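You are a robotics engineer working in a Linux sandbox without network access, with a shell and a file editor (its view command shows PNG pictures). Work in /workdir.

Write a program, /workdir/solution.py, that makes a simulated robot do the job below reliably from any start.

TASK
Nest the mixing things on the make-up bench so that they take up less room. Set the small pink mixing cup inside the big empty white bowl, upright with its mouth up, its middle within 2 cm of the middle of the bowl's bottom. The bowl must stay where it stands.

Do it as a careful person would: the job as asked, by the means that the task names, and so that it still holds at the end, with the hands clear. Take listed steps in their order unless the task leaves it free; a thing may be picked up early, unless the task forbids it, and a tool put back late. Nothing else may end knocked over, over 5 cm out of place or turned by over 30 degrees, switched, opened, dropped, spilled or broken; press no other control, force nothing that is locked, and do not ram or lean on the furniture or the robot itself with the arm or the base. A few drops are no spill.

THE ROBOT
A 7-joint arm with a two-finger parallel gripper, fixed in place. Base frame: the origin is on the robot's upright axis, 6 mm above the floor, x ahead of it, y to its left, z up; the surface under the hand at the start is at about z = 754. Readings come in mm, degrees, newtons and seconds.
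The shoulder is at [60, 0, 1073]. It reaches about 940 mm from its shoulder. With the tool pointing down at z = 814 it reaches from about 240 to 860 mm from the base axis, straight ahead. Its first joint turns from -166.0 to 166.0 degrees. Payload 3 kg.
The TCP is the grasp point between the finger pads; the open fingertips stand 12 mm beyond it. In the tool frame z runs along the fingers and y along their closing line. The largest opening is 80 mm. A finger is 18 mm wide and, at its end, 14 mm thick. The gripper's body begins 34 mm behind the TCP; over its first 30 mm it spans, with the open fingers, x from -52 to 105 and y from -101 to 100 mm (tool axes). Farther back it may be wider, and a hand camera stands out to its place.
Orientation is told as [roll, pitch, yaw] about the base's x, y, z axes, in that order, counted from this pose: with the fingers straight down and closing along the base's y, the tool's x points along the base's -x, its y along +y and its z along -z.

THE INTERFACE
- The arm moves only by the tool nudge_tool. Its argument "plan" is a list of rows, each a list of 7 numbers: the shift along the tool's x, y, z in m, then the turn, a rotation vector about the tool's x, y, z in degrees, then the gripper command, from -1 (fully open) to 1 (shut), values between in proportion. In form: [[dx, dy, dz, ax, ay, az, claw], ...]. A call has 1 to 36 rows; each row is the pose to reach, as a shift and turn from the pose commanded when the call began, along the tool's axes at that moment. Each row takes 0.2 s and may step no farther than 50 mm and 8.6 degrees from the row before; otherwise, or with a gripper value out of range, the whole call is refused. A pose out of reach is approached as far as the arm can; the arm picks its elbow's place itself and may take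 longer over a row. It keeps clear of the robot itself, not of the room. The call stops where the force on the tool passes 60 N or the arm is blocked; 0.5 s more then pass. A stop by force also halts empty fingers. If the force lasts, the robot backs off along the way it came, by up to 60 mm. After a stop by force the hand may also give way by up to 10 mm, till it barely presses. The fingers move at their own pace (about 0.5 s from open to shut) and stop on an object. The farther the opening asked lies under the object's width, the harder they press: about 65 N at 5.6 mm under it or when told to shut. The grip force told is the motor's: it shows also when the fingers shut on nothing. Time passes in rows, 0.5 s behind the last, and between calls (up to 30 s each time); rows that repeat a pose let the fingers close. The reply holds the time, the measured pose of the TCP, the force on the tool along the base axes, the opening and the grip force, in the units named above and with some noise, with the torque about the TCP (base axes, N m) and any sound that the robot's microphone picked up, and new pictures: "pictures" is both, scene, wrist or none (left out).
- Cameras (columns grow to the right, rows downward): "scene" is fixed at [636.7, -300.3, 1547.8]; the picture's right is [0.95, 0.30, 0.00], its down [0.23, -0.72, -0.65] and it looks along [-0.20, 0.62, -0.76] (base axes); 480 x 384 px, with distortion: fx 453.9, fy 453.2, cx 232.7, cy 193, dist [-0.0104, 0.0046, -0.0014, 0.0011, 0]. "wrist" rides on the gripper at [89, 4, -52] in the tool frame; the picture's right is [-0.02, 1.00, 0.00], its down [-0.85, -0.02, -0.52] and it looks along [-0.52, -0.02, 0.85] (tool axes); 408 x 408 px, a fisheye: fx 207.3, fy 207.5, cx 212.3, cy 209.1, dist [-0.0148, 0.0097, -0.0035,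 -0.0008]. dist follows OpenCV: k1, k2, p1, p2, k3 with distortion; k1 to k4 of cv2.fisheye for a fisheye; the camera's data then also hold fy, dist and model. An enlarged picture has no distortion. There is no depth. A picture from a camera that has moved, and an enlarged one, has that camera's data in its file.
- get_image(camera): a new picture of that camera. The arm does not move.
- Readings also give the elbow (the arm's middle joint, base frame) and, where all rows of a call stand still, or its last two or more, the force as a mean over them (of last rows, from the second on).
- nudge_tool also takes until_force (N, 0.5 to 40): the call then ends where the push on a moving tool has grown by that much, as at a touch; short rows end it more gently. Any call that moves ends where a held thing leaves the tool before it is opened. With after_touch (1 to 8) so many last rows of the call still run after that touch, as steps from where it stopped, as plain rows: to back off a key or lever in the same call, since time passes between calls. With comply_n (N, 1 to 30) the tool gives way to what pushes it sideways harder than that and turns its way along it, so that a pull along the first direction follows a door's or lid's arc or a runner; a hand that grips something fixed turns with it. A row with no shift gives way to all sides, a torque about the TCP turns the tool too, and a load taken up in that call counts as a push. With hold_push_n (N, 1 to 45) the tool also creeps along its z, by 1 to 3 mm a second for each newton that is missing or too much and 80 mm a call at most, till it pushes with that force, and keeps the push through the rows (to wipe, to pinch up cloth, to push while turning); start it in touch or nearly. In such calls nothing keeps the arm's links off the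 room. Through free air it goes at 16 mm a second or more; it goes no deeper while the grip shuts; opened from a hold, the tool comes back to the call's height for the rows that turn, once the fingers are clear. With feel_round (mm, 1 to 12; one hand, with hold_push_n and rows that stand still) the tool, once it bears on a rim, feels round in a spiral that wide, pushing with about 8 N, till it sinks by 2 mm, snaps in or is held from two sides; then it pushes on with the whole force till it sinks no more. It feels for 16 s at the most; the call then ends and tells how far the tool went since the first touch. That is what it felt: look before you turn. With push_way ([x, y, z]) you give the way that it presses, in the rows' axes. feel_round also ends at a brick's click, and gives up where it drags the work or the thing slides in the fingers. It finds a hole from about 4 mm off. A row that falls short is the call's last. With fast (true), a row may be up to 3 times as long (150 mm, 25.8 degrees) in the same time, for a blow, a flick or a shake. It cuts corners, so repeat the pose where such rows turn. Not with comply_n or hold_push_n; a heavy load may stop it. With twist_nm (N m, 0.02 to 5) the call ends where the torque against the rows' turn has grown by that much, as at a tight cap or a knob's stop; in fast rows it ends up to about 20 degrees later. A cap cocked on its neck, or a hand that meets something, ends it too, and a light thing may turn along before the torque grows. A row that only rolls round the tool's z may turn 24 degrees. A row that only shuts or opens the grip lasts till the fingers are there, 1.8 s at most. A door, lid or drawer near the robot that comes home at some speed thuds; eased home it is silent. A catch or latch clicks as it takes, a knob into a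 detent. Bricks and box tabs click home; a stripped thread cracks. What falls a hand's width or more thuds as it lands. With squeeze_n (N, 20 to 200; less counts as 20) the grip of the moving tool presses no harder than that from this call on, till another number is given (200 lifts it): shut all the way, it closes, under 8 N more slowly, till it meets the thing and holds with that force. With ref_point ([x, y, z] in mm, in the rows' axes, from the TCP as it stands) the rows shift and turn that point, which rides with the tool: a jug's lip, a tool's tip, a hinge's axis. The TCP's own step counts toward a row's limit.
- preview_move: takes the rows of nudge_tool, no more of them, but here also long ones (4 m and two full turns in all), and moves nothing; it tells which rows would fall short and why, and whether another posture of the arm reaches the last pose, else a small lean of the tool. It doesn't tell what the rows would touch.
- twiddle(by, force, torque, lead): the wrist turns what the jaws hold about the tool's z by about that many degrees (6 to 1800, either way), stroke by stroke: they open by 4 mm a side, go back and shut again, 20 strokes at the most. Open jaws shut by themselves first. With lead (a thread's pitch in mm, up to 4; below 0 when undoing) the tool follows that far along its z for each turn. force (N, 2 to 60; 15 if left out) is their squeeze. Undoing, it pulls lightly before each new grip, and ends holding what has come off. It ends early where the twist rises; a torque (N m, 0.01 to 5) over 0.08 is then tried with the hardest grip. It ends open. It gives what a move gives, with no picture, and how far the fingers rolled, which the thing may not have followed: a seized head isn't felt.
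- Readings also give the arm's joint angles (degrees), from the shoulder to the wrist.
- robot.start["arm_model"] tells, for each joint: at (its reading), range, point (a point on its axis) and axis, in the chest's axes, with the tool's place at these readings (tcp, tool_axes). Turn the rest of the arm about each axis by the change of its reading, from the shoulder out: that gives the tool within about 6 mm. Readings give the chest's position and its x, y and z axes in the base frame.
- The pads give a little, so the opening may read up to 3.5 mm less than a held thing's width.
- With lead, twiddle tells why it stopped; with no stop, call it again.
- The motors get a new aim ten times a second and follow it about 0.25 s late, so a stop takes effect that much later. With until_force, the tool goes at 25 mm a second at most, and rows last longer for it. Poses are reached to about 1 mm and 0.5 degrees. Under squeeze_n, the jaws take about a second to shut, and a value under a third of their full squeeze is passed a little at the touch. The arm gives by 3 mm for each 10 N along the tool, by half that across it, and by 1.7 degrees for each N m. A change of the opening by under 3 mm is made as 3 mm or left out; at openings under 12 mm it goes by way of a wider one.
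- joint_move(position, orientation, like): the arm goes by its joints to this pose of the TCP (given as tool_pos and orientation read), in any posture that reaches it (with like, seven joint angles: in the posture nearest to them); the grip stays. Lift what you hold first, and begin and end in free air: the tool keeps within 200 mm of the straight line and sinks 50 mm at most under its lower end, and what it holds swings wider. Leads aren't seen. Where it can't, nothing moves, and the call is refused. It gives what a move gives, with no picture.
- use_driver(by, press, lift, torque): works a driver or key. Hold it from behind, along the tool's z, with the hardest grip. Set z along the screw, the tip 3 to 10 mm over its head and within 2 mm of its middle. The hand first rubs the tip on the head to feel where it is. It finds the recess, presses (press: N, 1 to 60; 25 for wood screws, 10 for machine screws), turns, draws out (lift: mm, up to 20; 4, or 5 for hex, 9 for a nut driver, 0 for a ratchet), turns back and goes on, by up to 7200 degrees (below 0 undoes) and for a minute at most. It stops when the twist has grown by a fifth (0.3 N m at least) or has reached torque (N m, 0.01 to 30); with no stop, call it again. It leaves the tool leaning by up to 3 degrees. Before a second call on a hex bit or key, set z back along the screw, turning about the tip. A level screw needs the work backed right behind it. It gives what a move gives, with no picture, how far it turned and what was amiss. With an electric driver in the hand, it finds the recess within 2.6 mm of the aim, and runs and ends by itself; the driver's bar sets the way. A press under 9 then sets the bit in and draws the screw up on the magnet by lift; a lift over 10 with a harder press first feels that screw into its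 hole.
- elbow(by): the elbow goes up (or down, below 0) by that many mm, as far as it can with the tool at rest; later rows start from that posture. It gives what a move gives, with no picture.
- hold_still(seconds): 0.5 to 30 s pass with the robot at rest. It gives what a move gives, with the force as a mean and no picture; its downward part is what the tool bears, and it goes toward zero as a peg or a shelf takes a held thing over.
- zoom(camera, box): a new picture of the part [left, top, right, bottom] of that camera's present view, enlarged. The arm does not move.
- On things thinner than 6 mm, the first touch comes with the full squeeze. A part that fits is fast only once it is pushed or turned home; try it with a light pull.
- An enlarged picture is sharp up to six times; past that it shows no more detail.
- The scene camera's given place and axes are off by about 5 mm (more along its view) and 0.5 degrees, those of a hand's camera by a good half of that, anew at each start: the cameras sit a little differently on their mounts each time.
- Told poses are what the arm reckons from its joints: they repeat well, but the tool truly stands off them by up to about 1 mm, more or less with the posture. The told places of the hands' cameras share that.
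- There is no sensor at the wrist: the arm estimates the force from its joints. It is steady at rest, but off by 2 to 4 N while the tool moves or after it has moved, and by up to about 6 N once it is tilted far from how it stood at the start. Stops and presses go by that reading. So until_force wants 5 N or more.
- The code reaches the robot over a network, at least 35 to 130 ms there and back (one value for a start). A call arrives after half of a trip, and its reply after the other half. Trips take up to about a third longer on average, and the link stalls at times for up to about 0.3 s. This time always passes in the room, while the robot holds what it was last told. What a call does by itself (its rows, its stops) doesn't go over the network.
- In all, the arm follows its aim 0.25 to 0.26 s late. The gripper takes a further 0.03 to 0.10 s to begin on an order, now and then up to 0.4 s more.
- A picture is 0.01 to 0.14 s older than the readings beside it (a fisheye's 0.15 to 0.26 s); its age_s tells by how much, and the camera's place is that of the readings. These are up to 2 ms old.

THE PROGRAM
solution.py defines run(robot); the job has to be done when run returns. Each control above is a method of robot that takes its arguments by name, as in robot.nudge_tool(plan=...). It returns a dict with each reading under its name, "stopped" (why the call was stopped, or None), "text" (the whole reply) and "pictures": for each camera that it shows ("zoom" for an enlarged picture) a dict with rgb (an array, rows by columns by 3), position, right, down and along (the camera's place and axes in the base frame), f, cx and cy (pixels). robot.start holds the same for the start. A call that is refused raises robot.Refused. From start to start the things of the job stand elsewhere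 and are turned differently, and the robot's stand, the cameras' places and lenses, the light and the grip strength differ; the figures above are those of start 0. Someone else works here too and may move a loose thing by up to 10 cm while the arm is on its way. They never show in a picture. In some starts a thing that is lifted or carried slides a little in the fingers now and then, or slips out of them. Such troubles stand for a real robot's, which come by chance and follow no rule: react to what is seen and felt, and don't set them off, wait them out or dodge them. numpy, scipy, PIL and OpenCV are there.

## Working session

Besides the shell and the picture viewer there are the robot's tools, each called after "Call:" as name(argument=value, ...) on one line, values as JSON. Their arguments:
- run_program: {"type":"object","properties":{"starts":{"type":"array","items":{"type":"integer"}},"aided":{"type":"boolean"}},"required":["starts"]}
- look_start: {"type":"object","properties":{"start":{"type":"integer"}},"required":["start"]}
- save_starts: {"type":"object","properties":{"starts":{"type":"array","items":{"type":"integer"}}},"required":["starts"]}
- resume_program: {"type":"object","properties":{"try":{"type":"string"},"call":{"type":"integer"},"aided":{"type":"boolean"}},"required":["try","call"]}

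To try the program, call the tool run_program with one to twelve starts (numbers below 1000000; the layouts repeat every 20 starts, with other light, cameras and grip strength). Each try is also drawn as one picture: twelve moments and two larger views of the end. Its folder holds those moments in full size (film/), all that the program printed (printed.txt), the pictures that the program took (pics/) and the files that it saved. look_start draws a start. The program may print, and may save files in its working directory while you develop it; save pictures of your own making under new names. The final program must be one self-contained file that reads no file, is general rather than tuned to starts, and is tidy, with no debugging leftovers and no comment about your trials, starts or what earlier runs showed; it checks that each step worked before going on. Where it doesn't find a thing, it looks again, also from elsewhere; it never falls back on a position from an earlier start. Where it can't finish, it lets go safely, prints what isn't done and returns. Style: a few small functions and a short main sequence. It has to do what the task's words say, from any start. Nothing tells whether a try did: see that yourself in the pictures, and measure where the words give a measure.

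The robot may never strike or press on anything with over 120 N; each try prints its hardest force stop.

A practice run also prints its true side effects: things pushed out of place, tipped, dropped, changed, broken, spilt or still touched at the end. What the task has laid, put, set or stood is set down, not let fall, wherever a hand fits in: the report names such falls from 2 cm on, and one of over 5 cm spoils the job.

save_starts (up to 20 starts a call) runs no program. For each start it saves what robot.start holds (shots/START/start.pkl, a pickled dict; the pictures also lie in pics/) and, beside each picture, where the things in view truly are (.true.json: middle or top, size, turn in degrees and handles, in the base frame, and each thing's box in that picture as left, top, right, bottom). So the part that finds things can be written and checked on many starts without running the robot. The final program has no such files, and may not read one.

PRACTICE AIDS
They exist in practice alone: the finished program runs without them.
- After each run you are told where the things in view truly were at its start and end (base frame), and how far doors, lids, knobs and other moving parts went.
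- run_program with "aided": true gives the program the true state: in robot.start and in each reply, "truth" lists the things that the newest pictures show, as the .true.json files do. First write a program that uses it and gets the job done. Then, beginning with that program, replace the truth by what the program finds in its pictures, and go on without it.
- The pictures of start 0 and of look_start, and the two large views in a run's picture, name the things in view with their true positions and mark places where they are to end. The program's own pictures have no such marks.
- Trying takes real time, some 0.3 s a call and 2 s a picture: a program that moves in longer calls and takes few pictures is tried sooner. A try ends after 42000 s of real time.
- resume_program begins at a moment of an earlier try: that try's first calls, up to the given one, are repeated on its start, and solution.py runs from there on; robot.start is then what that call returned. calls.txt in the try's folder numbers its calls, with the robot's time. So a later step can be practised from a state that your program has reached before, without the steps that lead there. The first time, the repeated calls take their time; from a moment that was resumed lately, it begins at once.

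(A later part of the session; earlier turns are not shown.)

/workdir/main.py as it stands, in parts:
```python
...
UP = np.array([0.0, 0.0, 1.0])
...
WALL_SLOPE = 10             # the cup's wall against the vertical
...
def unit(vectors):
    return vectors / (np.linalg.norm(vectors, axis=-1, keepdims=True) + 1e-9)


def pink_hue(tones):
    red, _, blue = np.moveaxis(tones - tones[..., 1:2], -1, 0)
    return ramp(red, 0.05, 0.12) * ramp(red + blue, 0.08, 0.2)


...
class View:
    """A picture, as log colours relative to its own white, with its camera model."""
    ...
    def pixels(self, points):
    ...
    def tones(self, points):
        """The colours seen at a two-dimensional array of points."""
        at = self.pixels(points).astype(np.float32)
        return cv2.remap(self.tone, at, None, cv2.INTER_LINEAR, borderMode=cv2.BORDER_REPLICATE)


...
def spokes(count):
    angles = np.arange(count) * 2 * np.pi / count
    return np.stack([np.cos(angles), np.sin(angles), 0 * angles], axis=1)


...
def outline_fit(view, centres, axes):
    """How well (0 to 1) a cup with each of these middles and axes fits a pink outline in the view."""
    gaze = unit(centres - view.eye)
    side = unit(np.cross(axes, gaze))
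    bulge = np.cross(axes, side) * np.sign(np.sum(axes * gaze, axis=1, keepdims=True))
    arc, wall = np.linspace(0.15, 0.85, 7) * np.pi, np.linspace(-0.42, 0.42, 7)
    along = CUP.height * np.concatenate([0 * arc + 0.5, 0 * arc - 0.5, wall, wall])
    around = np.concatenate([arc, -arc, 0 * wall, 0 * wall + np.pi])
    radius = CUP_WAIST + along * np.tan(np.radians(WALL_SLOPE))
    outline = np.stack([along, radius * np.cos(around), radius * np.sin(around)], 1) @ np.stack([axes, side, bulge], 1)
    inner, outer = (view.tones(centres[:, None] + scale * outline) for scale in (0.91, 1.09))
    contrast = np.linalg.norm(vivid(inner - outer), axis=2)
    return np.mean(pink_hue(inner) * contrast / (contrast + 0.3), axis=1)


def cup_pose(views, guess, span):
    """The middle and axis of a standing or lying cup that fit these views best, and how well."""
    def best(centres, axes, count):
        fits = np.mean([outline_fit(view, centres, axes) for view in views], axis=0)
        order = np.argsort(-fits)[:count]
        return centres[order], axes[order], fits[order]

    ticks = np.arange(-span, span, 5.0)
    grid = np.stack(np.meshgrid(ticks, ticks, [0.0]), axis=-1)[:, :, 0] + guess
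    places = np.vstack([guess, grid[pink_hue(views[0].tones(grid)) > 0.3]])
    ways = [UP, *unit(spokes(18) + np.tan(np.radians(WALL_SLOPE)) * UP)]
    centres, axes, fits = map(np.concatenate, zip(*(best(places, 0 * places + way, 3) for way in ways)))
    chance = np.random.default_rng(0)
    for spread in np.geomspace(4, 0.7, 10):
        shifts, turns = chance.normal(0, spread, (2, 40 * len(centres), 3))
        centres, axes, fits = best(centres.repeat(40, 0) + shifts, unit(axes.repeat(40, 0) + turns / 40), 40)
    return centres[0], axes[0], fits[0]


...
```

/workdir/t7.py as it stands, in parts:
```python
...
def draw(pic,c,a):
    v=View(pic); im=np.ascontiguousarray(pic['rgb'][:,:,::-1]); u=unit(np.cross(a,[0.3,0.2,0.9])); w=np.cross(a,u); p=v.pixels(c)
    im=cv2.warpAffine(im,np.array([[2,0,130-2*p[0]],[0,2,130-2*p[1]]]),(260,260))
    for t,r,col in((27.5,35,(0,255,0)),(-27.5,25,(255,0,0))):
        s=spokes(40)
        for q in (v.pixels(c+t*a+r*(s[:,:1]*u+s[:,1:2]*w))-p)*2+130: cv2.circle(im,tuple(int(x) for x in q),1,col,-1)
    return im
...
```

Call:
run_program(starts=[0,1,2,3,4,5,6,7,8,9,55,56], aided=true)

```text
start 0: the program crashed; ended at 172 s after 83 calls; force stops 0; side effects: rinse bowl was pushed out of place; picture: runs/012_start0/film.png
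truly, at the start (base frame, mm): mask mixing cup middle [745.0, 113.0, 782.0], turned -161.0 degrees; rinse bowl top [340.0, 368.0, 759.0], turned 162.0 degrees; rinsing bowl middle [340.0, 368.0, 789.0], turned 162.0 degrees; palette lid middle [369.0, 659.0, 767.0], turned to -0.0 degrees (shut 0.0, open 115.0); eyeshadow palette middle [369.0, 659.0, 758.0], turned -34.0 degrees; kabuki brush middle [444.0, 716.0, 793.0], turned -116.0 degrees; silver ring middle [522.0, 582.0, 761.0], turned -145.0 degrees; middle bench drawer middle [379.0, 480.0, 647.0], slid to 0.0 (shut 0.0, open 280.0); ring dish middle [535.0, 591.0, 762.0], turned -145.0 degrees; gold ring middle [548.0, 600.0, 761.0], turned -145.0 degrees; tool pot middle [218.0, 823.0, 804.0], turned -47.0 degrees; face cloth middle [603.0, 461.0, 755.0], its own corners [[496.0, 468.0, 755.0], [594.0, 358.0, 755.0], [706.0, 452.0, 755.0], [608.0, 563.0, 756.0]], 100% lying open; nail polish cap middle [158.0, 836.0, 795.0], turned -45.0 degrees
truly, at the end (base frame, mm): mask mixing cup middle [274.0, 365.0, 787.0], turned 25.0 degrees; rinse bowl top [288.0, 364.0, 759.0], turned 154.0 degrees; rinsing bowl middle [288.0, 364.0, 789.0], turned 154.0 degrees; middle bench drawer middle [379.0, 480.0, 647.0], slid to 0.0 (shut 0.0, open 280.0); palette lid middle [369.0, 659.0, 767.0], turned to -0.0 degrees (shut 0.0, open 115.0); eyeshadow palette middle [369.0, 659.0, 758.0], turned -34.0 degrees; silver ring middle [522.0, 582.0, 761.0], turned -145.0 degrees; face cloth middle [603.0, 461.0, 755.0], its own corners [[496.0, 468.0, 755.0], [594.0, 358.0, 755.0], [706.0, 452.0, 755.0], [608.0, 563.0, 756.0]], 100% lying open; ring dish middle [535.0, 591.0, 762.0], turned -145.0 degrees; gold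 ring middle [548.0, 600.0, 761.0], turned -145.0 degrees; mask spatula middle [651.0, 275.0, 757.0], turned -92.0 degrees; kabuki brush middle [444.0, 716.0, 793.0], turned -116.0 degrees
truly, parts that move: palette lid turns from 0 (shut) to 115 (open) degrees: -0 at the start, -0 to -0 on the way, -0 at the end; middle bench drawer slides from 0 (shut) to 280 (open) mm: 0 at the start, 0 to 0 on the way, 0 at the end; face brush head turns from 0 (shut) to 360 (open) degrees: 0 at the start, 0 to 0 on the way, 0 at the end; glass cleaner trigger turns from 0 (shut) to 22 (open) degrees: -0 at the start, -0 to -0 on the way, -0 at the end; right bench drawer slides from 0 (shut) to 280 (open) mm: 0 at the start, 0 to 0 on the way, 0 at the end; soap pump slides from 0 (shut) to 11 (open) mm: -0 at the start, -0 to -0 on the way, -0 at the end; mask pump slides from 0 (shut) to 11 (open) mm: -0 at the start, -0 to -0 on the way, -0 at the end; jewellery bath button slides from 0 (shut) to 2 (open) mm: -0 at the start, -0 to -0 on the way, -0 at the end
Traceback (most recent call last):
  File "solution.py", line 500, in run
    arm,T=_tip(robot); shots=[arm.reply]; c=T['mask mixing cup']
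          ~~~~^^^^^^^
  File "solution.py", line 493, in _tip
    arm.go(opening=50,rest=3); arm.go(arm.place-50*arm.axes[:,2]+20*UP); rise(arm,980)
                                                                         ~~~~^^^^^^^^^
  File "solution.py", line 325, in rise
    arm.reach(arm.place + (height - arm.place[2]) * UP, step=30)
    ~~~~~~~~~^^^^^^^^^^^^^^^^^^^^^^^^^^^^^^^^^^^^^^^^^^^^^^^^^^^
  File "solution.py", line 257, in reach
    raise Setback(f"a move did not get there ({self.reply['stopped'] or 'out of reach'})")
<run_path>.Setback: a move did not get there (out of reach)

start 1: the program ran to its end; ended at 218 s after 104 calls; force stops 0; side effects: none; picture: runs/012_start1/film.png
truly, at the start (base frame, mm): mask mixing cup middle [778.0, 384.0, 795.0], turned -95.0 degrees; rinse bowl top [392.0, 420.0, 772.0], turned -83.0 degrees; rinsing bowl middle [392.0, 420.0, 802.0], turned -83.0 degrees
truly, at the end (base frame, mm): mask mixing cup middle [396.0, 423.0, 800.0], turned 148.0 degrees
truly, parts that move: right bench drawer slides from 0 (shut) to 280 (open) mm: 51.7 at the start, 51.7 to 51.7 on the way, 51.7 at the end; mask pump slides from 0 (shut) to 11 (open) mm: -0 at the start, -0 to -0 on the way, -0 at the end; palette lid turns from 0 (shut) to 115 (open) degrees: -0 at the start, -0 to -0 on the way, -0 at the end; face brush head turns from 0 (shut) to 360 (open) degrees: 0 at the start, 0 to 0 on the way, 0 at the end; middle bench drawer slides from 0 (shut) to 280 (open) mm: 0 at the start, 0 to 0 on the way, 0 at the end; jewellery bath lid turns from 0 (shut) to 100 (open) degrees: -0 at the start, -0 to -0 on the way, -0 at the end; jewellery bath button slides from 0 (shut) to 2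 (open) mm: -0 at the start, -0 to -0 on the way, -0 at the end
tipped 7 True 0 [396.0, 423.0, 800.0]

start 2: the program crashed; ended at 104 s after 47 calls; force stops 0; side effects: none; picture: runs/012_start2/film.png
truly, at the start (base frame, mm): mask mixing cup middle [597.0, 358.0, 780.0], turned 91.0 degrees; rinse bowl top [329.0, 322.0, 757.0], turned -22.0 degrees; rinsing bowl middle [329.0, 322.0, 787.0], turned -22.0 degrees; kabuki brush middle [299.0, 561.0, 792.0], turned -41.0 degrees; face cloth middle [529.0, 551.0, 753.0], its own corners [[445.0, 484.0, 753.0], [591.0, 468.0, 753.0], [611.0, 614.0, 753.0], [464.0, 630.0, 754.0]], 100% lying open; middle bench drawer middle [347.0, 385.0, 645.0], slid to 29.8 (shut 0.0, open 280.0); face brush head middle [666.0, 612.0, 866.0], turned to 0.0 degrees (shut 0.0, open 360.0); palette lid middle [174.0, 505.0, 765.0], turned to -0.0 degrees (shut 0.0, open 115.0); eyeshadow palette middle [173.0, 505.0, 757.0], turned 62.0 degrees; silver ring middle [367.0, 630.0, 760.0], turned -129.0 degrees; ring dish middle [377.0, 643.0, 760.0], turned -129.0 degrees; gold ring middle [387.0, 655.0, 760.0], turned -129.0 degrees
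truly, at the end (base frame, mm): mask mixing cup middle [551.0, 377.0, 780.0], turned 23.0 degrees; rinse bowl top [329.0, 322.0, 757.0], turned -22.0 degrees; face cloth middle [529.0, 551.0, 753.0], its own corners [[445.0, 484.0, 753.0], [591.0, 468.0, 753.0], [611.0, 614.0, 753.0], [464.0, 630.0, 754.0]], 100% lying open; mask spatula middle [720.0, 520.0, 755.0], turned -43.0 degrees; electric face brush middle [655.0, 630.0, 819.0], turned 30.0 degrees; rinsing bowl middle [329.0, 322.0, 787.0], turned -22.0 degrees; colour swatch tile middle [840.0, 473.0, 756.0], turned -13.0 degrees; right bench drawer middle [737.0, 351.0, 645.0], slid to 31.5 (shut 0.0, open 280.0); kabuki brush middle [299.0, 561.0, 792.0], turned -41.0 degrees; silver ring middle [367.0, 630.0, 760.0], turned -129.0 degrees; middle bench drawer middle [347.0, 385.0, 645.0], slid to 29.8 (shut 0.0, open 280.0); ring dish middle [377.0, 643.0, 760.0], turned -129.0 degrees; gold ring middle [387.0, 655.0, 760.0], turned -129.0 degrees; jewellery bath lid middle [499.0, 764.0, 842.0], turned to -0.0 degrees (shut 0.0, open 100.0); jewellery cleaning bath middle [498.0, 756.0, 796.0], turned -5.0 degrees; wiping sponge middle [947.0, 488.0, 767.0]
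truly, parts that move: middle bench drawer slides from 0 (shut) to 280 (open) mm: 29.8 at the start, 29.8 to 29.8 on the way, 29.8 at the end; face brush head turns from 0 (shut) to 360 (open) degrees: 0 at the start, 0 to 0 on the way, 0 at the end; palette lid turns from 0 (shut) to 115 (open) degrees: -0 at the start, -0 to -0 on the way, -0 at the end; right bench drawer slides from 0 (shut) to 280 (open) mm: 31.5 at the start, 31.5 to 31.5 on the way, 31.5 at the end; mask pump slides from 0 (shut) to 11 (open) mm: -0 at the start, -0 to -0 on the way, -0 at the end; glass cleaner trigger turns from 0 (shut) to 22 (open) degrees: -0 at the start, -0 to -0 on the way, -0 at the end; jewellery bath lid turns from 0 (shut) to 100 (open) degrees: -0 at the start, -0 to -0 on the way, -0 at the end
Traceback (most recent call last):
  File "solution.py", line 500, in run
    arm,T=_tip(robot); shots=[arm.reply]; c=T['mask mixing cup']
          ~~~~^^^^^^^
  File "solution.py", line 493, in _tip
    arm.go(opening=50,rest=3); arm.go(arm.place-50*arm.axes[:,2]+20*UP); rise(arm,980)
                                                                         ~~~~^^^^^^^^^
  File "solution.py", line 325, in rise
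    arm.reach(arm.place + (height - arm.place[2]) * UP, step=30)
    ~~~~~~~~~^^^^^^^^^^^^^^^^^^^^^^^^^^^^^^^^^^^^^^^^^^^^^^^^^^^
  File "solution.py", line 257, in reach
    raise Setback(f"a move did not get there ({self.reply['stopped'] or 'out of reach'})")
<run_path>.Setback: a move did not get there (out of reach)

start 3: the program crashed; ended at 18 s after 10 calls; force stops 0; side effects: none; picture: runs/012_start3/film.png
truly, at the start (base frame, mm): mask mixing cup middle [569.0, 512.0, 790.0], turned -41.0 degrees; rinse bowl top [299.0, 440.0, 767.0], turned 33.0 degrees
truly, at the end (base frame, mm): mask mixing cup middle [637.0, 513.0, 790.0], turned -40.0 degrees; rinse bowl top [299.0, 440.0, 767.0], turned 33.0 degrees; mask spatula middle [650.0, 637.0, 765.0], turned 33.0 degrees; face cloth middle [472.0, 705.0, 763.0], its own corners [[402.0, 624.0, 763.0], [549.0, 636.0, 764.0], [541.0, 783.0, 763.0], [393.0, 771.0, 764.0]], 100% lying open; rinsing bowl middle [299.0, 440.0, 798.0], turned 33.0 degrees; silver ring middle [336.0, 676.0, 770.0], turned -47.0 degrees; ring dish middle [325.0, 688.0, 770.0], turned -47.0 degrees; electric face brush middle [555.0, 820.0, 829.0], turned 46.0 degrees; gold ring middle [314.0, 699.0, 770.0], turned -47.0 degrees; colour swatch tile middle [802.0, 694.0, 766.0], turned 18.0 degrees; clay mask bottle middle [600.0, 891.0, 826.0], turned -12.0 degrees; kabuki brush middle [200.0, 703.0, 802.0], turned -90.0 degrees; jewellery cleaning bath middle [403.0, 901.0, 806.0], turned 6.0 degrees
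truly, parts that move: palette lid turns from 0 (shut) to 115 (open) degrees: -0 at the start, -0 to -0 on the way, -0 at the end; face brush head turns from 0 (shut) to 360 (open) degrees: 0 at the start, 0 to 0 on the way, 0 at the end; mask pump slides from 0 (shut) to 11 (open) mm: -0 at the start, -0 to -0 on the way, -0 at the end; jewellery bath lid turns from 0 (shut) to 100 (open) degrees: -0 at the start, -0 to -0 on the way, -0 at the end
a move did not get there (out of reach)
Traceback (most recent call last):
  File "solution.py", line 500, in run
    arm,T=_tip(robot); shots=[arm.reply]; c=T['mask mixing cup']
          ~~~~^^^^^^^
  File "solution.py", line 493, in _tip
    arm.go(opening=50,rest=3); arm.go(arm.place-50*arm.axes[:,2]+20*UP); rise(arm,980)
                                                                         ~~~~^^^^^^^^^
  File "solution.py", line 325, in rise
    arm.reach(arm.place + (height - arm.place[2]) * UP, step=30)
    ~~~~~~~~~^^^^^^^^^^^^^^^^^^^^^^^^^^^^^^^^^^^^^^^^^^^^^^^^^^^
  File "solution.py", line 257, in reach
    raise Setback(f"a move did not get there ({self.reply['stopped'] or 'out of reach'})")
<run_path>.Setback: a move did not get there (out of reach)

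start 4: the program crashed; ended at 37 s after 18 calls; force stops 0; side effects: mask cup was dropped, not set down; picture: runs/012_start4/film.png
truly, at the start (base frame, mm): mask mixing cup middle [770.0, 442.0, 787.0], turned -102.0 degrees; rinse bowl top [240.0, 444.0, 764.0], turned -25.0 degrees; rinsing bowl middle [240.0, 444.0, 795.0], turned -25.0 degrees; kabuki brush middle [247.0, 657.0, 799.0], turned -47.0 degrees; face cloth middle [491.0, 655.0, 760.0], its own corners [[411.0, 583.0, 760.0], [558.0, 576.0, 761.0], [568.0, 723.0, 760.0], [421.0, 730.0, 761.0]], 100% lying open; palette lid middle [141.0, 589.0, 772.0], turned to -0.0 degrees (shut 0.0, open 115.0); eyeshadow palette middle [141.0, 589.0, 764.0], turned -29.0 degrees; silver ring middle [347.0, 705.0, 767.0], turned -62.0 degrees; ring dish middle [339.0, 719.0, 767.0], turned -62.0 degrees; face brush head middle [523.0, 762.0, 873.0], turned to 0.0 degrees (shut 0.0, open 360.0); gold ring middle [331.0, 733.0, 767.0], turned -62.0 degrees; jewellery bath button middle [441.0, 794.0, 798.0], slid to -0.0 (shut 0.0, open 2.0); electric face brush middle [534.0, 780.0, 826.0], turned -30.0 degrees
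truly, at the end (base frame, mm): mask mixing cup middle [232.0, 428.0, 792.0], turned 30.0 degrees; rinse bowl top [242.0, 440.0, 764.0], turned -24.0 degrees; rinsing bowl middle [242.0, 440.0, 795.0], turned -24.0 degrees; palette lid middle [141.0, 589.0, 772.0], turned to -0.0 degrees (shut 0.0, open 115.0); kabuki brush middle [247.0, 657.0, 799.0], turned -47.0 degrees; eyeshadow palette middle [141.0, 589.0, 764.0], turned -29.0 degrees; silver ring middle [347.0, 705.0, 767.0], turned -62.0 degrees; ring dish middle [339.0, 719.0, 767.0], turned -62.0 degrees; gold ring middle [331.0, 733.0, 767.0], turned -62.0 degrees; face cloth middle [491.0, 655.0, 760.0], its own corners [[411.0, 583.0, 760.0], [558.0, 576.0, 761.0], [568.0, 723.0, 760.0], [421.0, 730.0, 761.0]], 100% lying open; tool pot middle [-38.0, 631.0, 809.0], turned -1.0 degrees; nail polish cap middle [-89.0, 597.0, 798.0], turned 1.0 degrees; nail polish bottle middle [-89.0, 597.0, 782.0], turned 1.0 degrees; face brush head middle [523.0, 762.0, 873.0], turned to 0.0 degrees (shut 0.0, open 360.0); jewellery bath button middle [441.0, 794.0, 798.0], slid to -0.0 (shut 0.0, open 2.0)
truly, parts that move: palette lid turns from 0 (shut) to 115 (open) degrees: -0 at the start, -0 to -0 on the way, -0 at the end; face brush head turns from 0 (shut) to 360 (open) degrees: 0 at the start, 0 to 0 on the way, 0 at the end; jewellery bath button slides from 0 (shut) to 2 (open) mm: -0 at the start, -0 to -0 on the way, -0 at the end; glass cleaner trigger turns from 0 (shut) to 22 (open) degrees: -0 at the start, -0 to -0 on the way, -0 at the end; mask pump slides from 0 (shut) to 11 (open) mm: -0 at the start, -0 to -0 on the way, -0 at the end; soap pump slides from 0 (shut) to 11 (open) mm: -0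 at the start, -0 to -0 on the way, -0 at the end
a move did not get there (out of reach)
Traceback (most recent call last):
  File "solution.py", line 500, in run
    arm,T=_tip(robot); shots=[arm.reply]; c=T['mask mixing cup']
          ~~~~^^^^^^^
  File "solution.py", line 493, in _tip
    arm.go(opening=50,rest=3); arm.go(arm.place-50*arm.axes[:,2]+20*UP); rise(arm,980)
                                                                         ~~~~^^^^^^^^^
  File "solution.py", line 325, in rise
    arm.reach(arm.place + (height - arm.place[2]) * UP, step=30)
    ~~~~~~~~~^^^^^^^^^^^^^^^^^^^^^^^^^^^^^^^^^^^^^^^^^^^^^^^^^^^
  File "solution.py", line 257, in reach
    raise Setback(f"a move did not get there ({self.reply['stopped'] or 'out of reach'})")
<run_path>.Setback: a move did not get there (out of reach)

start 5: the program crashed; ended at 107 s after 49 calls; force stops 0; side effects: none; picture: runs/012_start5/film.png
truly, at the start (base frame, mm): mask mixing cup middle [578.0, 518.0, 786.0], turned -104.0 degrees; rinse bowl top [42.0, 627.0, 763.0], turned -1.0 degrees; rinsing bowl middle [42.0, 627.0, 794.0], turned -1.0 degrees
truly, at the end (base frame, mm): mask mixing cup middle [69.0, 601.0, 791.0], turned -14.0 degrees; rinse bowl top [65.0, 607.0, 763.0], turned 0.0 degrees; rinsing bowl middle [65.0, 607.0, 794.0], turned 0.0 degrees; palette lid middle [95.0, 797.0, 771.0], turned to -0.0 degrees (shut 0.0, open 115.0); eyeshadow palette middle [96.0, 797.0, 763.0], turned -9.0 degrees; kabuki brush middle [238.0, 799.0, 798.0], turned -112.0 degrees; middle bench drawer middle [167.0, 574.0, 652.0], slid to 40.6 (shut 0.0, open 280.0); silver ring middle [357.0, 750.0, 766.0], turned -88.0 degrees; tool pot middle [51.0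, 926.0, 808.0], turned -16.0 degrees; ring dish middle [357.0, 766.0, 766.0], turned -88.0 degrees; face cloth middle [420.0, 606.0, 759.0], its own corners [[312.0, 603.0, 759.0], [420.0, 503.0, 760.0], [523.0, 607.0, 759.0], [415.0, 708.0, 760.0]], 100% lying open; gold ring middle [356.0, 782.0, 766.0], turned -88.0 degrees; nail polish cap middle [-20.0, 955.0, 798.0], turned 28.0 degrees
truly, parts that move: middle bench drawer slides from 0 (shut) to 280 (open) mm: 40.6 at the start, 40.6 to 40.6 on the way, 40.6 at the end; palette lid turns from 0 (shut) to 115 (open) degrees: -0 at the start, -0 to -0 on the way, -0 at the end; mask pump slides from 0 (shut) to 11 (open) mm: -0 at the start, -0 to -0 on the way, -0 at the end; face brush head turns from 0 (shut) to 360 (open) degrees: 0 at the start, 0 to 0 on the way, 0 at the end; soap pump slides from 0 (shut) to 11 (open) mm: -0 at the start, -0 to -0 on the way, -0 at the end; jewellery bath button slides from 0 (shut) to 2 (open) mm: -0 at the start, -0 to -0 on the way, -0 at the end; jewellery bath lid turns from 0 (shut) to 100 (open) degrees: -0 at the start, -0 to -0 on the way, -0 at the end; right bench drawer slides from 0 (shut) to 280 (open) mm: 0 at the start, 0 to 0 on the way, 0 at the end
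Traceback (most recent call last):
  File "solution.py", line 500, in run
    arm,T=_tip(robot); shots=[arm.reply]; c=T['mask mixing cup']
          ~~~~^^^^^^^
  File "solution.py", line 495, in _tip
    look_out(arm,bearing(arm.place)); T.update(_tr(arm.reply)); c=T['mask mixing cup']
    ~~~~~~~~^^^^^^^^^^^^^^^^^^^^^^^^
  File "solution.py", line 332, in look_out
    return arm.look_from(SHOULDER + 480 * heading(direction) - 30 * UP, turned(UP, direction) @ TOOL_DOWN, opening=80)
           ~~~~~~~~~~~~~^^^^^^^^^^^^^^^^^^^^^^^^^^^^^^^^^^^^^^^^^^^^^^^^^^^^^^^^^^^^^^^^^^^^^^^^^^^^^^^^^^^^^^^^^^^^^^
  File "solution.py", line 260, in look_from
    self.reach(place, axes, rest=2, pictures="wrist", **options)
    ~~~~~~~~~~^^^^^^^^^^^^^^^^^^^^^^^^^^^^^^^^^^^^^^^^^^^^^^^^^^
  File "solution.py", line 257, in reach
    raise Setback(f"a move did not get there ({self.reply['stopped'] or 'out of reach'})")
<run_path>.Setback: a move did not get there (out of reach)

start 6: the program ran to its end; ended at 108 s after 44 calls; force stops 1, the hardest at 60 N; side effects: mask cup tipped; picture: runs/012_start6/film.png
truly, at the start (base frame, mm): mask mixing cup middle [767.0, 317.0, 782.0], turned -25.0 degrees; rinse bowl top [473.0, 396.0, 760.0], turned 90.0 degrees
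truly, at the end (base frame, mm): mask mixing cup middle [695.0, 348.0, 791.0], turned 62.0 degrees; rinse bowl top [473.0, 396.0, 760.0], turned 90.0 degrees
truly, parts that move: palette lid turns from 0 (shut) to 115 (open) degrees: -0 at the start, -0 to -0 on the way, -0 at the end; middle bench drawer slides from 0 (shut) to 280 (open) mm: 0 at the start, 0 to 0 on the way, 0 at the end; mask pump slides from 0 (shut) to 11 (open) mm: -0 at the start, -0 to -0 on the way, -0 at the end; face brush head turns from 0 (shut) to 360 (open) degrees: 0 at the start, 0 to 0 on the way, 0 at the end; right bench drawer slides from 0 (shut) to 280 (open) mm: 0 at the start, 0 to 0 on the way, 0 at the end
tipped 2 False 50 [695.0, 348.0, 791.0]

start 7: the program ran to its end; ended at 126 s after 55 calls; force stops 0; side effects: mask cup tipped; mask cup was dropped, not set down; picture: runs/012_start7/film.png
truly, at the start (base frame, mm): mask mixing cup middle [743.0, 394.0, 792.0], turned 166.0 degrees; rinse bowl top [575.0, 414.0, 769.0], turned 12.0 degrees; rinsing bowl middle [575.0, 414.0, 799.0], turned 12.0 degrees
truly, at the end (base frame, mm): mask mixing cup middle [719.0, 383.0, 795.0], turned -15.0 degrees; rinse bowl top [568.0, 412.0, 769.0], turned 14.0 degrees
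truly, parts that move: middle bench drawer slides from 0 (shut) to 280 (open) mm: 0 at the start, 0 to 0 on the way, 0 at the end; mask pump slides from 0 (shut) to 11 (open) mm: -0 at the start, -0 to -0 on the way, -0 at the end; face brush head turns from 0 (shut) to 360 (open) degrees: 0 at the start, 0 to 0 on the way, 0 at the end; right bench drawer slides from 0 (shut) to 280 (open) mm: 0 at the start, 0 to 0 on the way, 0 at the end; soap pump slides from 0 (shut) to 11 (open) mm: -0 at the start, -0 to -0 on the way, -0 at the end; face brush button slides from 0 (shut) to 2 (open) mm: -0 at the start, -0 to -0 on the way, -0 at the end
a move did not get there (out of reach)
tipped 3 False 81 [719.0, 383.0, 795.0]

start 8: the program crashed; ended at 0 s after 0 calls; force stops 0; side effects: none; picture: runs/012_start8/film.png
truly, at the start (base frame, mm): mask mixing cup middle [723.0, 612.0, 784.0], turned -162.0 degrees; tool pot middle [10.0, 525.0, 806.0], turned -35.0 degrees; nail polish cap middle [-54.0, 536.0, 793.0], turned 1.0 degrees; nail polish cap middle [-73.0, 581.0, 793.0], turned 14.0 degrees; nail polish cap middle [-100.0, 539.0, 793.0], turned -13.0 degrees; nail polish bottle middle [-54.0, 536.0, 777.0], turned 1.0 degrees; nail polish bottle middle [-73.0, 581.0, 777.0], turned 14.0 degrees; nail polish bottle middle [-100.0, 539.0, 777.0], turned -13.0 degrees; palette lid middle [189.0, 536.0, 769.0], turned to -0.0 degrees (shut 0.0, open 115.0); eyeshadow palette middle [189.0, 537.0, 761.0], turned -11.0 degrees; gel pot lid middle [-124.0, 673.0, 775.0], turned -1.0 degrees; gel colour pot middle [-124.0, 673.0, 766.0], turned -1.0 degrees; gel brush middle [-197.0, 568.0, 760.0], turned -91.0 degrees; straightener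 arm middle [-2.0, 765.0, 797.0], turned to -0.0 degrees (shut 0.0, open 7.0); kabuki brush middle [262.0, 664.0, 796.0], turned -70.0 degrees; practice nail stand middle [-189.0, 671.0, 766.0], turned 8.0 degrees
truly, at the end (base frame, mm): mask mixing cup middle [723.0, 612.0, 784.0], turned -162.0 degrees; tool pot middle [10.0, 525.0, 806.0], turned -35.0 degrees; nail polish cap middle [-54.0, 536.0, 793.0], turned 1.0 degrees; nail polish cap middle [-73.0, 581.0, 793.0], turned 14.0 degrees; nail polish cap middle [-100.0, 539.0, 793.0], turned -13.0 degrees; nail polish bottle middle [-54.0, 536.0, 777.0], turned 1.0 degrees; nail polish bottle middle [-73.0, 581.0, 777.0], turned 14.0 degrees; nail polish bottle middle [-100.0, 539.0, 777.0], turned -13.0 degrees; palette lid middle [189.0, 536.0, 769.0], turned to -0.0 degrees (shut 0.0, open 115.0); eyeshadow palette middle [189.0, 537.0, 761.0], turned -11.0 degrees; gel pot lid middle [-124.0, 673.0, 775.0], turned -1.0 degrees; gel colour pot middle [-124.0, 673.0, 766.0], turned -1.0 degrees; gel brush middle [-197.0, 568.0, 760.0], turned -91.0 degrees; straightener arm middle [-2.0, 765.0, 797.0], turned to -0.0 degrees (shut 0.0, open 7.0); kabuki brush middle [262.0, 664.0, 796.0], turned -70.0 degrees; practice nail stand middle [-189.0, 671.0, 766.0], turned 8.0 degrees
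truly, parts that move: palette lid turns from 0 (shut) to 115 (open) degrees: -0 at the start, -0 to -0 on the way, -0 at the end; straightener arm turns from 0 (shut) to 7 (open) degrees: -0 at the start, -0 to -0 on the way, -0 at the end
Traceback (most recent call last):
  File "solution.py", line 500, in run
    arm,T=_tip(robot); shots=[arm.reply]; c=T['mask mixing cup']
          ~~~~^^^^^^^
  File "solution.py", line 475, in _tip
    look_out(arm,bearing(T['rinse bowl']['top'])); T.update(_tr(arm.reply))
                         ~^^^^^^^^^^^^^^
KeyError: 'rinse bowl'

start 9: the program ran to its end; ended at 157 s after 68 calls; force stops 0; side effects: mask cup tipped; mask cup was dropped, not set down; picture: runs/012_start9/film.png
truly, at the start (base frame, mm): mask mixing cup middle [476.0, 410.0, 791.0], turned 41.0 degrees; rinse bowl top [243.0, 466.0, 768.0], turned -135.0 degrees; rinsing bowl middle [243.0, 466.0, 798.0], turned -135.0 degrees; middle bench drawer middle [324.0, 548.0, 656.0], slid to 0.0 (shut 0.0, open 280.0)
truly, at the end (base frame, mm): mask mixing cup middle [434.0, 418.0, 799.0], turned -23.0 degrees; rinse bowl top [218.0, 461.0, 768.0], turned -124.0 degrees
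truly, parts that move: middle bench drawer slides from 0 (shut) to 280 (open) mm: 0 at the start, 0 to 0 on the way, 0 at the end; palette lid turns from 0 (shut) to 115 (open) degrees: -0 at the start, -0 to -0 on the way, -0 at the end; face brush head turns from 0 (shut) to 360 (open) degrees: 0 at the start, 0 to 0 on the way, 0 at the end; jewellery bath lid turns from 0 (shut) to 100 (open) degrees: -0 at the start, -0 to -0 on the way, -0 at the end; mask pump slides from 0 (shut) to 11 (open) mm: -0 at the start, -0 to -0 on the way, -0 at the end
tipped 4 False 55 [434.0, 418.0, 799.0]

start 55: the program crashed; ended at 81 s after 35 calls; force stops 0; side effects: none; picture: runs/012_start55/film.png
truly, at the start (base frame, mm): mask mixing cup middle [786.0, 358.0, 790.0], turned 62.0 degrees; rinse bowl top [273.0, 388.0, 767.0], turned -51.0 degrees
truly, at the end (base frame, mm): mask mixing cup middle [286.0, 357.0, 795.0], turned 110.0 degrees; rinse bowl top [287.0, 358.0, 767.0], turned -52.0 degrees; rinsing bowl middle [287.0, 358.0, 797.0], turned -52.0 degrees; palette lid middle [167.0, 593.0, 775.0], turned to -0.0 degrees (shut 0.0, open 115.0); eyeshadow palette middle [167.0, 593.0, 766.0], turned -29.0 degrees; silver ring middle [345.0, 645.0, 769.0], turned -88.0 degrees; ring dish middle [345.0, 661.0, 770.0], turned -88.0 degrees; face cloth middle [484.0, 618.0, 763.0], its own corners [[407.0, 542.0, 763.0], [554.0, 542.0, 763.0], [558.0, 689.0, 763.0], [410.0, 689.0, 764.0]], 100% lying open; gold ring middle [344.0, 677.0, 769.0], turned -88.0 degrees; kabuki brush middle [185.0, 682.0, 801.0], turned -57.0 degrees
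truly, parts that move: palette lid turns from 0 (shut) to 115 (open) degrees: -0 at the start, -0 to -0 on the way, -0 at the end; glass cleaner trigger turns from 0 (shut) to 22 (open) degrees: -0 at the start, -0 to -0 on the way, -0 at the end
Traceback (most recent call last):
  File "solution.py", line 500, in run
    arm,T=_tip(robot); shots=[arm.reply]; c=T['mask mixing cup']
          ~~~~^^^^^^^
  File "solution.py", line 493, in _tip
    arm.go(opening=50,rest=3); arm.go(arm.place-50*arm.axes[:,2]+20*UP); rise(arm,980)
                                                                         ~~~~^^^^^^^^^
  File "solution.py", line 325, in rise
    arm.reach(arm.place + (height - arm.place[2]) * UP, step=30)
    ~~~~~~~~~^^^^^^^^^^^^^^^^^^^^^^^^^^^^^^^^^^^^^^^^^^^^^^^^^^^
  File "solution.py", line 257, in reach
    raise Setback(f"a move did not get there ({self.reply['stopped'] or 'out of reach'})")
<run_path>.Setback: a move did not get there (out of reach)

start 56: the program ran to its end; ended at 127 s after 56 calls; force stops 0; side effects: mask cup tipped; picture: runs/012_start56/film.png
truly, at the start (base frame, mm): mask mixing cup middle [520.0, 365.0, 795.0], turned -57.0 degrees; rinse bowl top [215.0, 443.0, 772.0], turned -132.0 degrees
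truly, at the end (base frame, mm): mask mixing cup middle [462.0, 412.0, 803.0], turned 85.0 degrees; rinse bowl top [215.0, 443.0, 772.0], turned -132.0 degrees
truly, parts that move: palette lid turns from 0 (shut) to 115 (open) degrees: -0 at the start, -0 to -0 on the way, -0 at the end; face brush head turns from 0 (shut) to 360 (open) degrees: 0 at the start, 0 to 0 on the way, 0 at the end; mask pump slides from 0 (shut) to 11 (open) mm: -0 at the start, -0 to -0 on the way, -0 at the end; jewellery bath lid turns from 0 (shut) to 100 (open) degrees: -0 at the start, -0 to -0 on the way, -0 at the end; middle bench drawer slides from 0 (shut) to 280 (open) mm: 0 at the start, 0 to 0 on the way, 0 at the end; right bench drawer slides from 0 (shut) to 280 (open) mm: -0 at the start, -0 to -0 on the way, -0 at the end; face brush button slides from 0 (shut) to 2 (open) mm: -0 at the start, -0 to -0 on the way, -0 at the end
tipped 3 False 50 [462.0, 412.0, 803.0]
```

```bash
cd /workdir && cat > showdrop.py <<'E'
import pickle,sys,numpy as np,cv2
from main import *
rows=[]
for run in sys.argv[1:]:
    st,shots,T=pickle.load(open(f'runs/{run}/drop.pkl','rb')); c=T.get('mask mixing cup'); print(run,[[x['tilt'] for x in s['truth'] if 'mixing cup' in x['name']] for s in shots])
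    row=[]; tones=[]
    for s in shots:
        pic=s['pictures']['wrist']; v=View(pic); p=v.pixels(np.array(c['centre']))
        row.append(cv2.warpAffine(np.ascontiguousarray(pic['rgb'][:,:,::-1]),np.array([[2,0,100-2*p[0]],[0,2,100-2*p[1]]]),(200,200)))
        t=np.median(v.tones((np.array(c['centre'])+18*spokes(30))[None])[0],axis=0); tones.append([t[0]-t[1],t[2]-t[1],t[1]])
    print(np.round(tones,2).tolist())
    rows.append(np.hstack(row))
cv2.imwrite('m.png',np.vstack(rows))
E
python3 showdrop.py 012_start6 012_start7 012_start9 012_start56 011_start30 011_start32; tail -5 runs/012_start5/calls.txt | cut -c1-300
```

```text
012_start6 [[50], [50], [50], [50], [50], [50]]
[[0.2199999988079071, 0.10000000149011612, -0.8700000047683716], [0.2199999988079071, 0.09000000357627869, -0.9599999785423279], [0.05000000074505806, 0.09000000357627869, -0.5199999809265137], [0.03999999910593033, 0.07999999821186066, -0.6200000047683716], [0.1899999976158142, 0.10000000149011612, -0.9300000071525574], [0.17000000178813934, 0.03999999910593033, -0.17000000178813934]]
012_start7 [[81], [81], [81], [81], [81], [81]]
[[0.18000000715255737, 0.05000000074505806, -0.5899999737739563], [0.15000000596046448, -0.0, -0.36000001430511475], [0.15000000596046448, -0.019999999552965164, -0.5], [0.15000000596046448, -0.05000000074505806, -0.5099999904632568], [0.15000000596046448, -0.0, -0.33000001311302185], [0.14000000059604645, 0.0, -0.23000000417232513]]
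012_start9 [[55], [55], [55], [55], [55], [55]]
[[0.15000000596046448, 0.07000000029802322, -0.6100000143051147], [0.10000000149011612, 0.05999999865889549, -0.4300000071525574], [0.25, 0.10999999940395355, -0.9200000166893005], [0.17000000178813934, 0.07999999821186066, -0.7400000095367432], [0.10999999940395355, 0.05999999865889549, -0.4000000059604645], [0.12999999523162842, 0.05000000074505806, -0.14000000059604645]]
012_start56 [[50], [50], [50], [50], [50], [50]]
[[0.12999999523162842, 0.10000000149011612, -0.12999999523162842], [0.12999999523162842, 0.09000000357627869, -0.12999999523162842], [0.12999999523162842, 0.09000000357627869, -0.15000000596046448], [0.12999999523162842, 0.10000000149011612, -0.10000000149011612], [0.11999999731779099, 0.09000000357627869, -0.07000000029802322], [0.20999999344348907, 0.07000000029802322, -0.9300000071525574]]
011_start30 [[81], [81], [81], [81], [81], [81]]
[[0.11999999731779099, 0.05000000074505806, -0.15000000596046448], [0.11999999731779099, 0.05000000074505806, -0.10000000149011612], [0.11999999731779099, 0.019999999552965164, -0.11999999731779099], [0.12999999523162842, 0.029999999329447746, -0.11999999731779099], [0.12999999523162842, 0.05000000074505806, -0.14000000059604645], [0.11999999731779099, 0.05000000074505806, -0.09000000357627869]]
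011_start32 [[81], [81], [81], [81], [81], [81]]
[[0.15000000596046448, 0.10000000149011612, -0.5799999833106995], [0.1599999964237213, 0.10000000149011612, -0.4399999976158142], [0.17000000178813934, 0.10999999940395355, -0.23000000417232513], [0.18000000715255737, 0.11999999731779099, -0.23000000417232513], [0.12999999523162842, 0.07999999821186066, -0.6499999761581421], [0.1599999964237213, 0.10999999940395355, -0.5699999928474426]]
45 101.8 s nudge_tool
46 102.7 s nudge_tool
47 103.7 s nudge_tool
48 105.9 s nudge_tool
49 107.3 s nudge_tool
```

View /workdir/m.png

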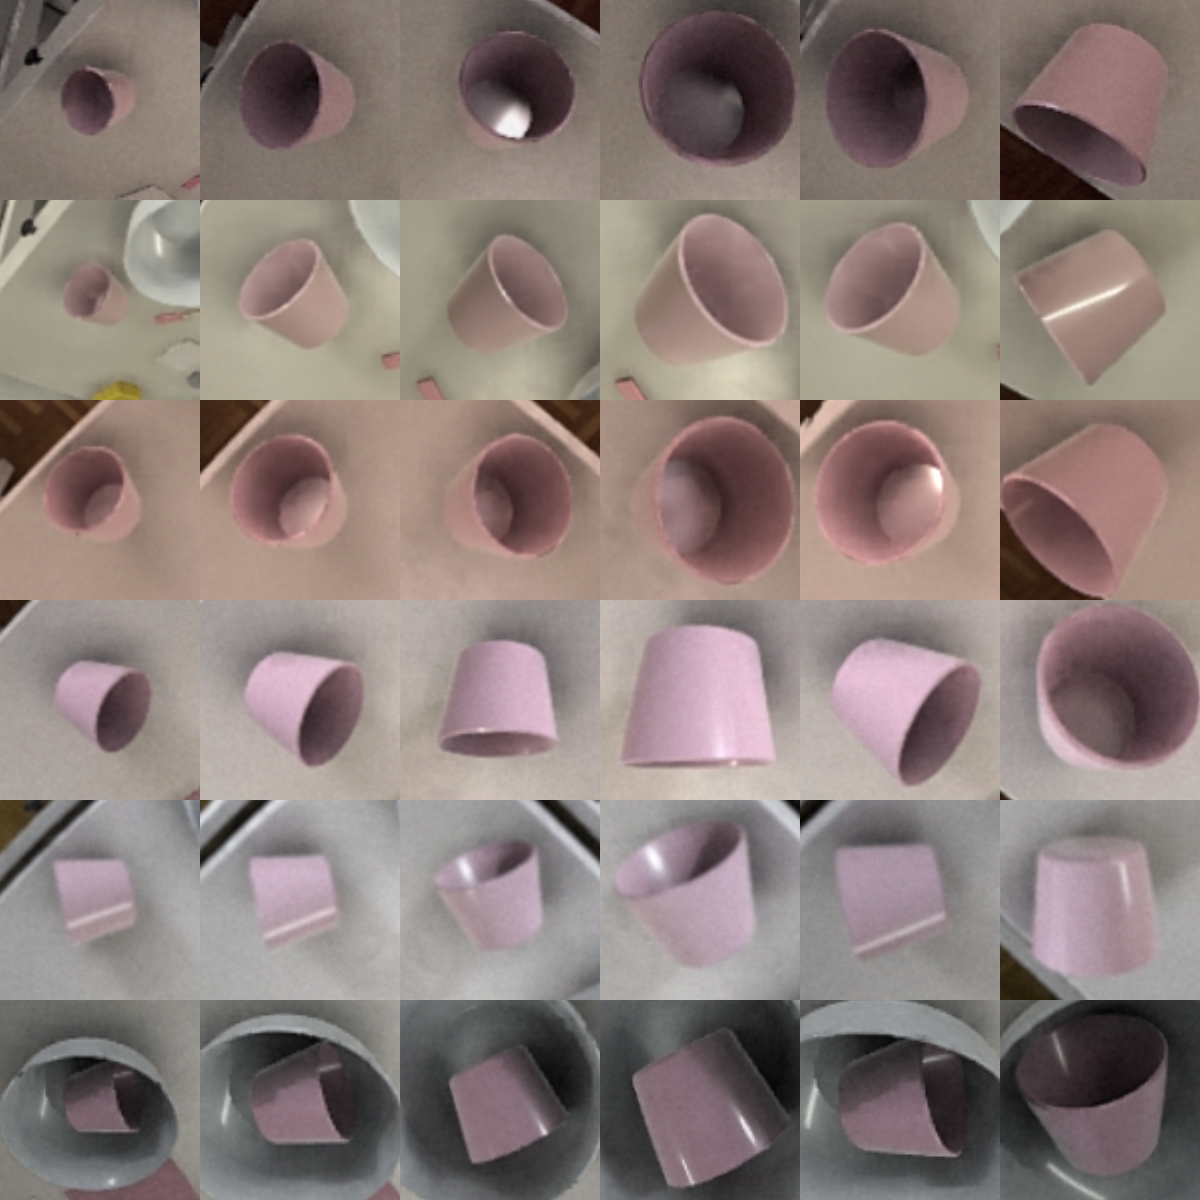

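```bash
cd /workdir && python3 - <<'E'
s=open('main.py').read()
s=s.replace("for scale in (0.91, 1.09))","for scale in (0.89, 1.11))")
s=s.replace("return np.mean(pink_hue(inner) * contrast / (contrast + 0.3), axis=1)","return np.mean(np.sqrt(pink_hue(inner)) * contrast ** 2 / (contrast ** 2 + 0.17 ** 2), axis=1)")
s=s.replace("ways = [UP, *unit(spokes(18) + np.tan(np.radians(WALL_SLOPE)) * UP)]","ways = [UP, *unit(spokes(10) + 0.8 * UP), *unit(spokes(18) + 0.2 * UP)]")
open('main.py','w').write(s)
s=open('t7.py').read()
s=s.replace("[[2,0,130-2*p[0]],[0,2,130-2*p[1]]]),(260,260)","[[2,0,90-2*p[0]],[0,2,90-2*p[1]]]),(180,180)").replace("*2+130","*2+90")
open('t7.py','w').write(s)
E
python3 t7.py 01
```

```text
runs/011_start30/drop.pkl [ 0.86 -0.75 -8.63] [ 0.9  -0.43  0.03] 0.58 | [ 3.35  1.71 -6.4 ] [ 0.9  -0.43  0.08] 0.57 0.6
runs/011_start31/drop.pkl [-370.22  101.62  -24.15] [ 0.04 -0.69  0.72] 0.59 | [-370.33  112.71  -15.26] [ 0.61 -0.52  0.59] 0.43 0.6
runs/011_start32/drop.pkl [ 16.54  21.15 -31.01] [-0.94 -0.05  0.34] 0.73 | [-1.57  3.48 -3.74] [-0.98  0.19  0.07] 0.76 0.7
runs/011_start33/drop.pkl [-1.31  0.75 -7.45] [-0.85 -0.51  0.12] 0.82 | [ 1.1   3.38 -5.59] [-0.82 -0.54  0.18] 0.78 0.7
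runs/012_start1/drop.pkl [ 15.9   15.37 -28.5 ] [-0.31 -0.01  0.95] 0.96 | [ 8.62 26.35 -6.97] [-0.22 -0.6   0.77] 0.89 0.8
runs/012_start56/drop.pkl [-2.44 -0.25  4.45] [-0.61  0.58  0.54] 0.87 | [-0.83  0.48  2.29] [-0.61  0.47  0.64] 0.87 0.7
runs/012_start6/drop.pkl [  29.44 -408.66   -9.6 ] [-0.55  0.8  -0.25] 0.91 | [  40.45 -399.63   17.41] [ 0.37 -0.93  0.09] 0.5 1.5
runs/012_start7/drop.pkl [ 19.95   1.64 -17.66] [-0.66 -0.52  0.54] 0.65 | [-1.67 -3.06 -0.62] [-0.33 -0.94 -0.03] 0.54 0.5
runs/012_start9/drop.pkl [ 10.88  -4.43 -38.07] [ 0.07 -0.23  0.97] 0.85 | [ -2.26 -13.64  -8.73] [-0.   -0.19  0.98] 0.76 0.6
```

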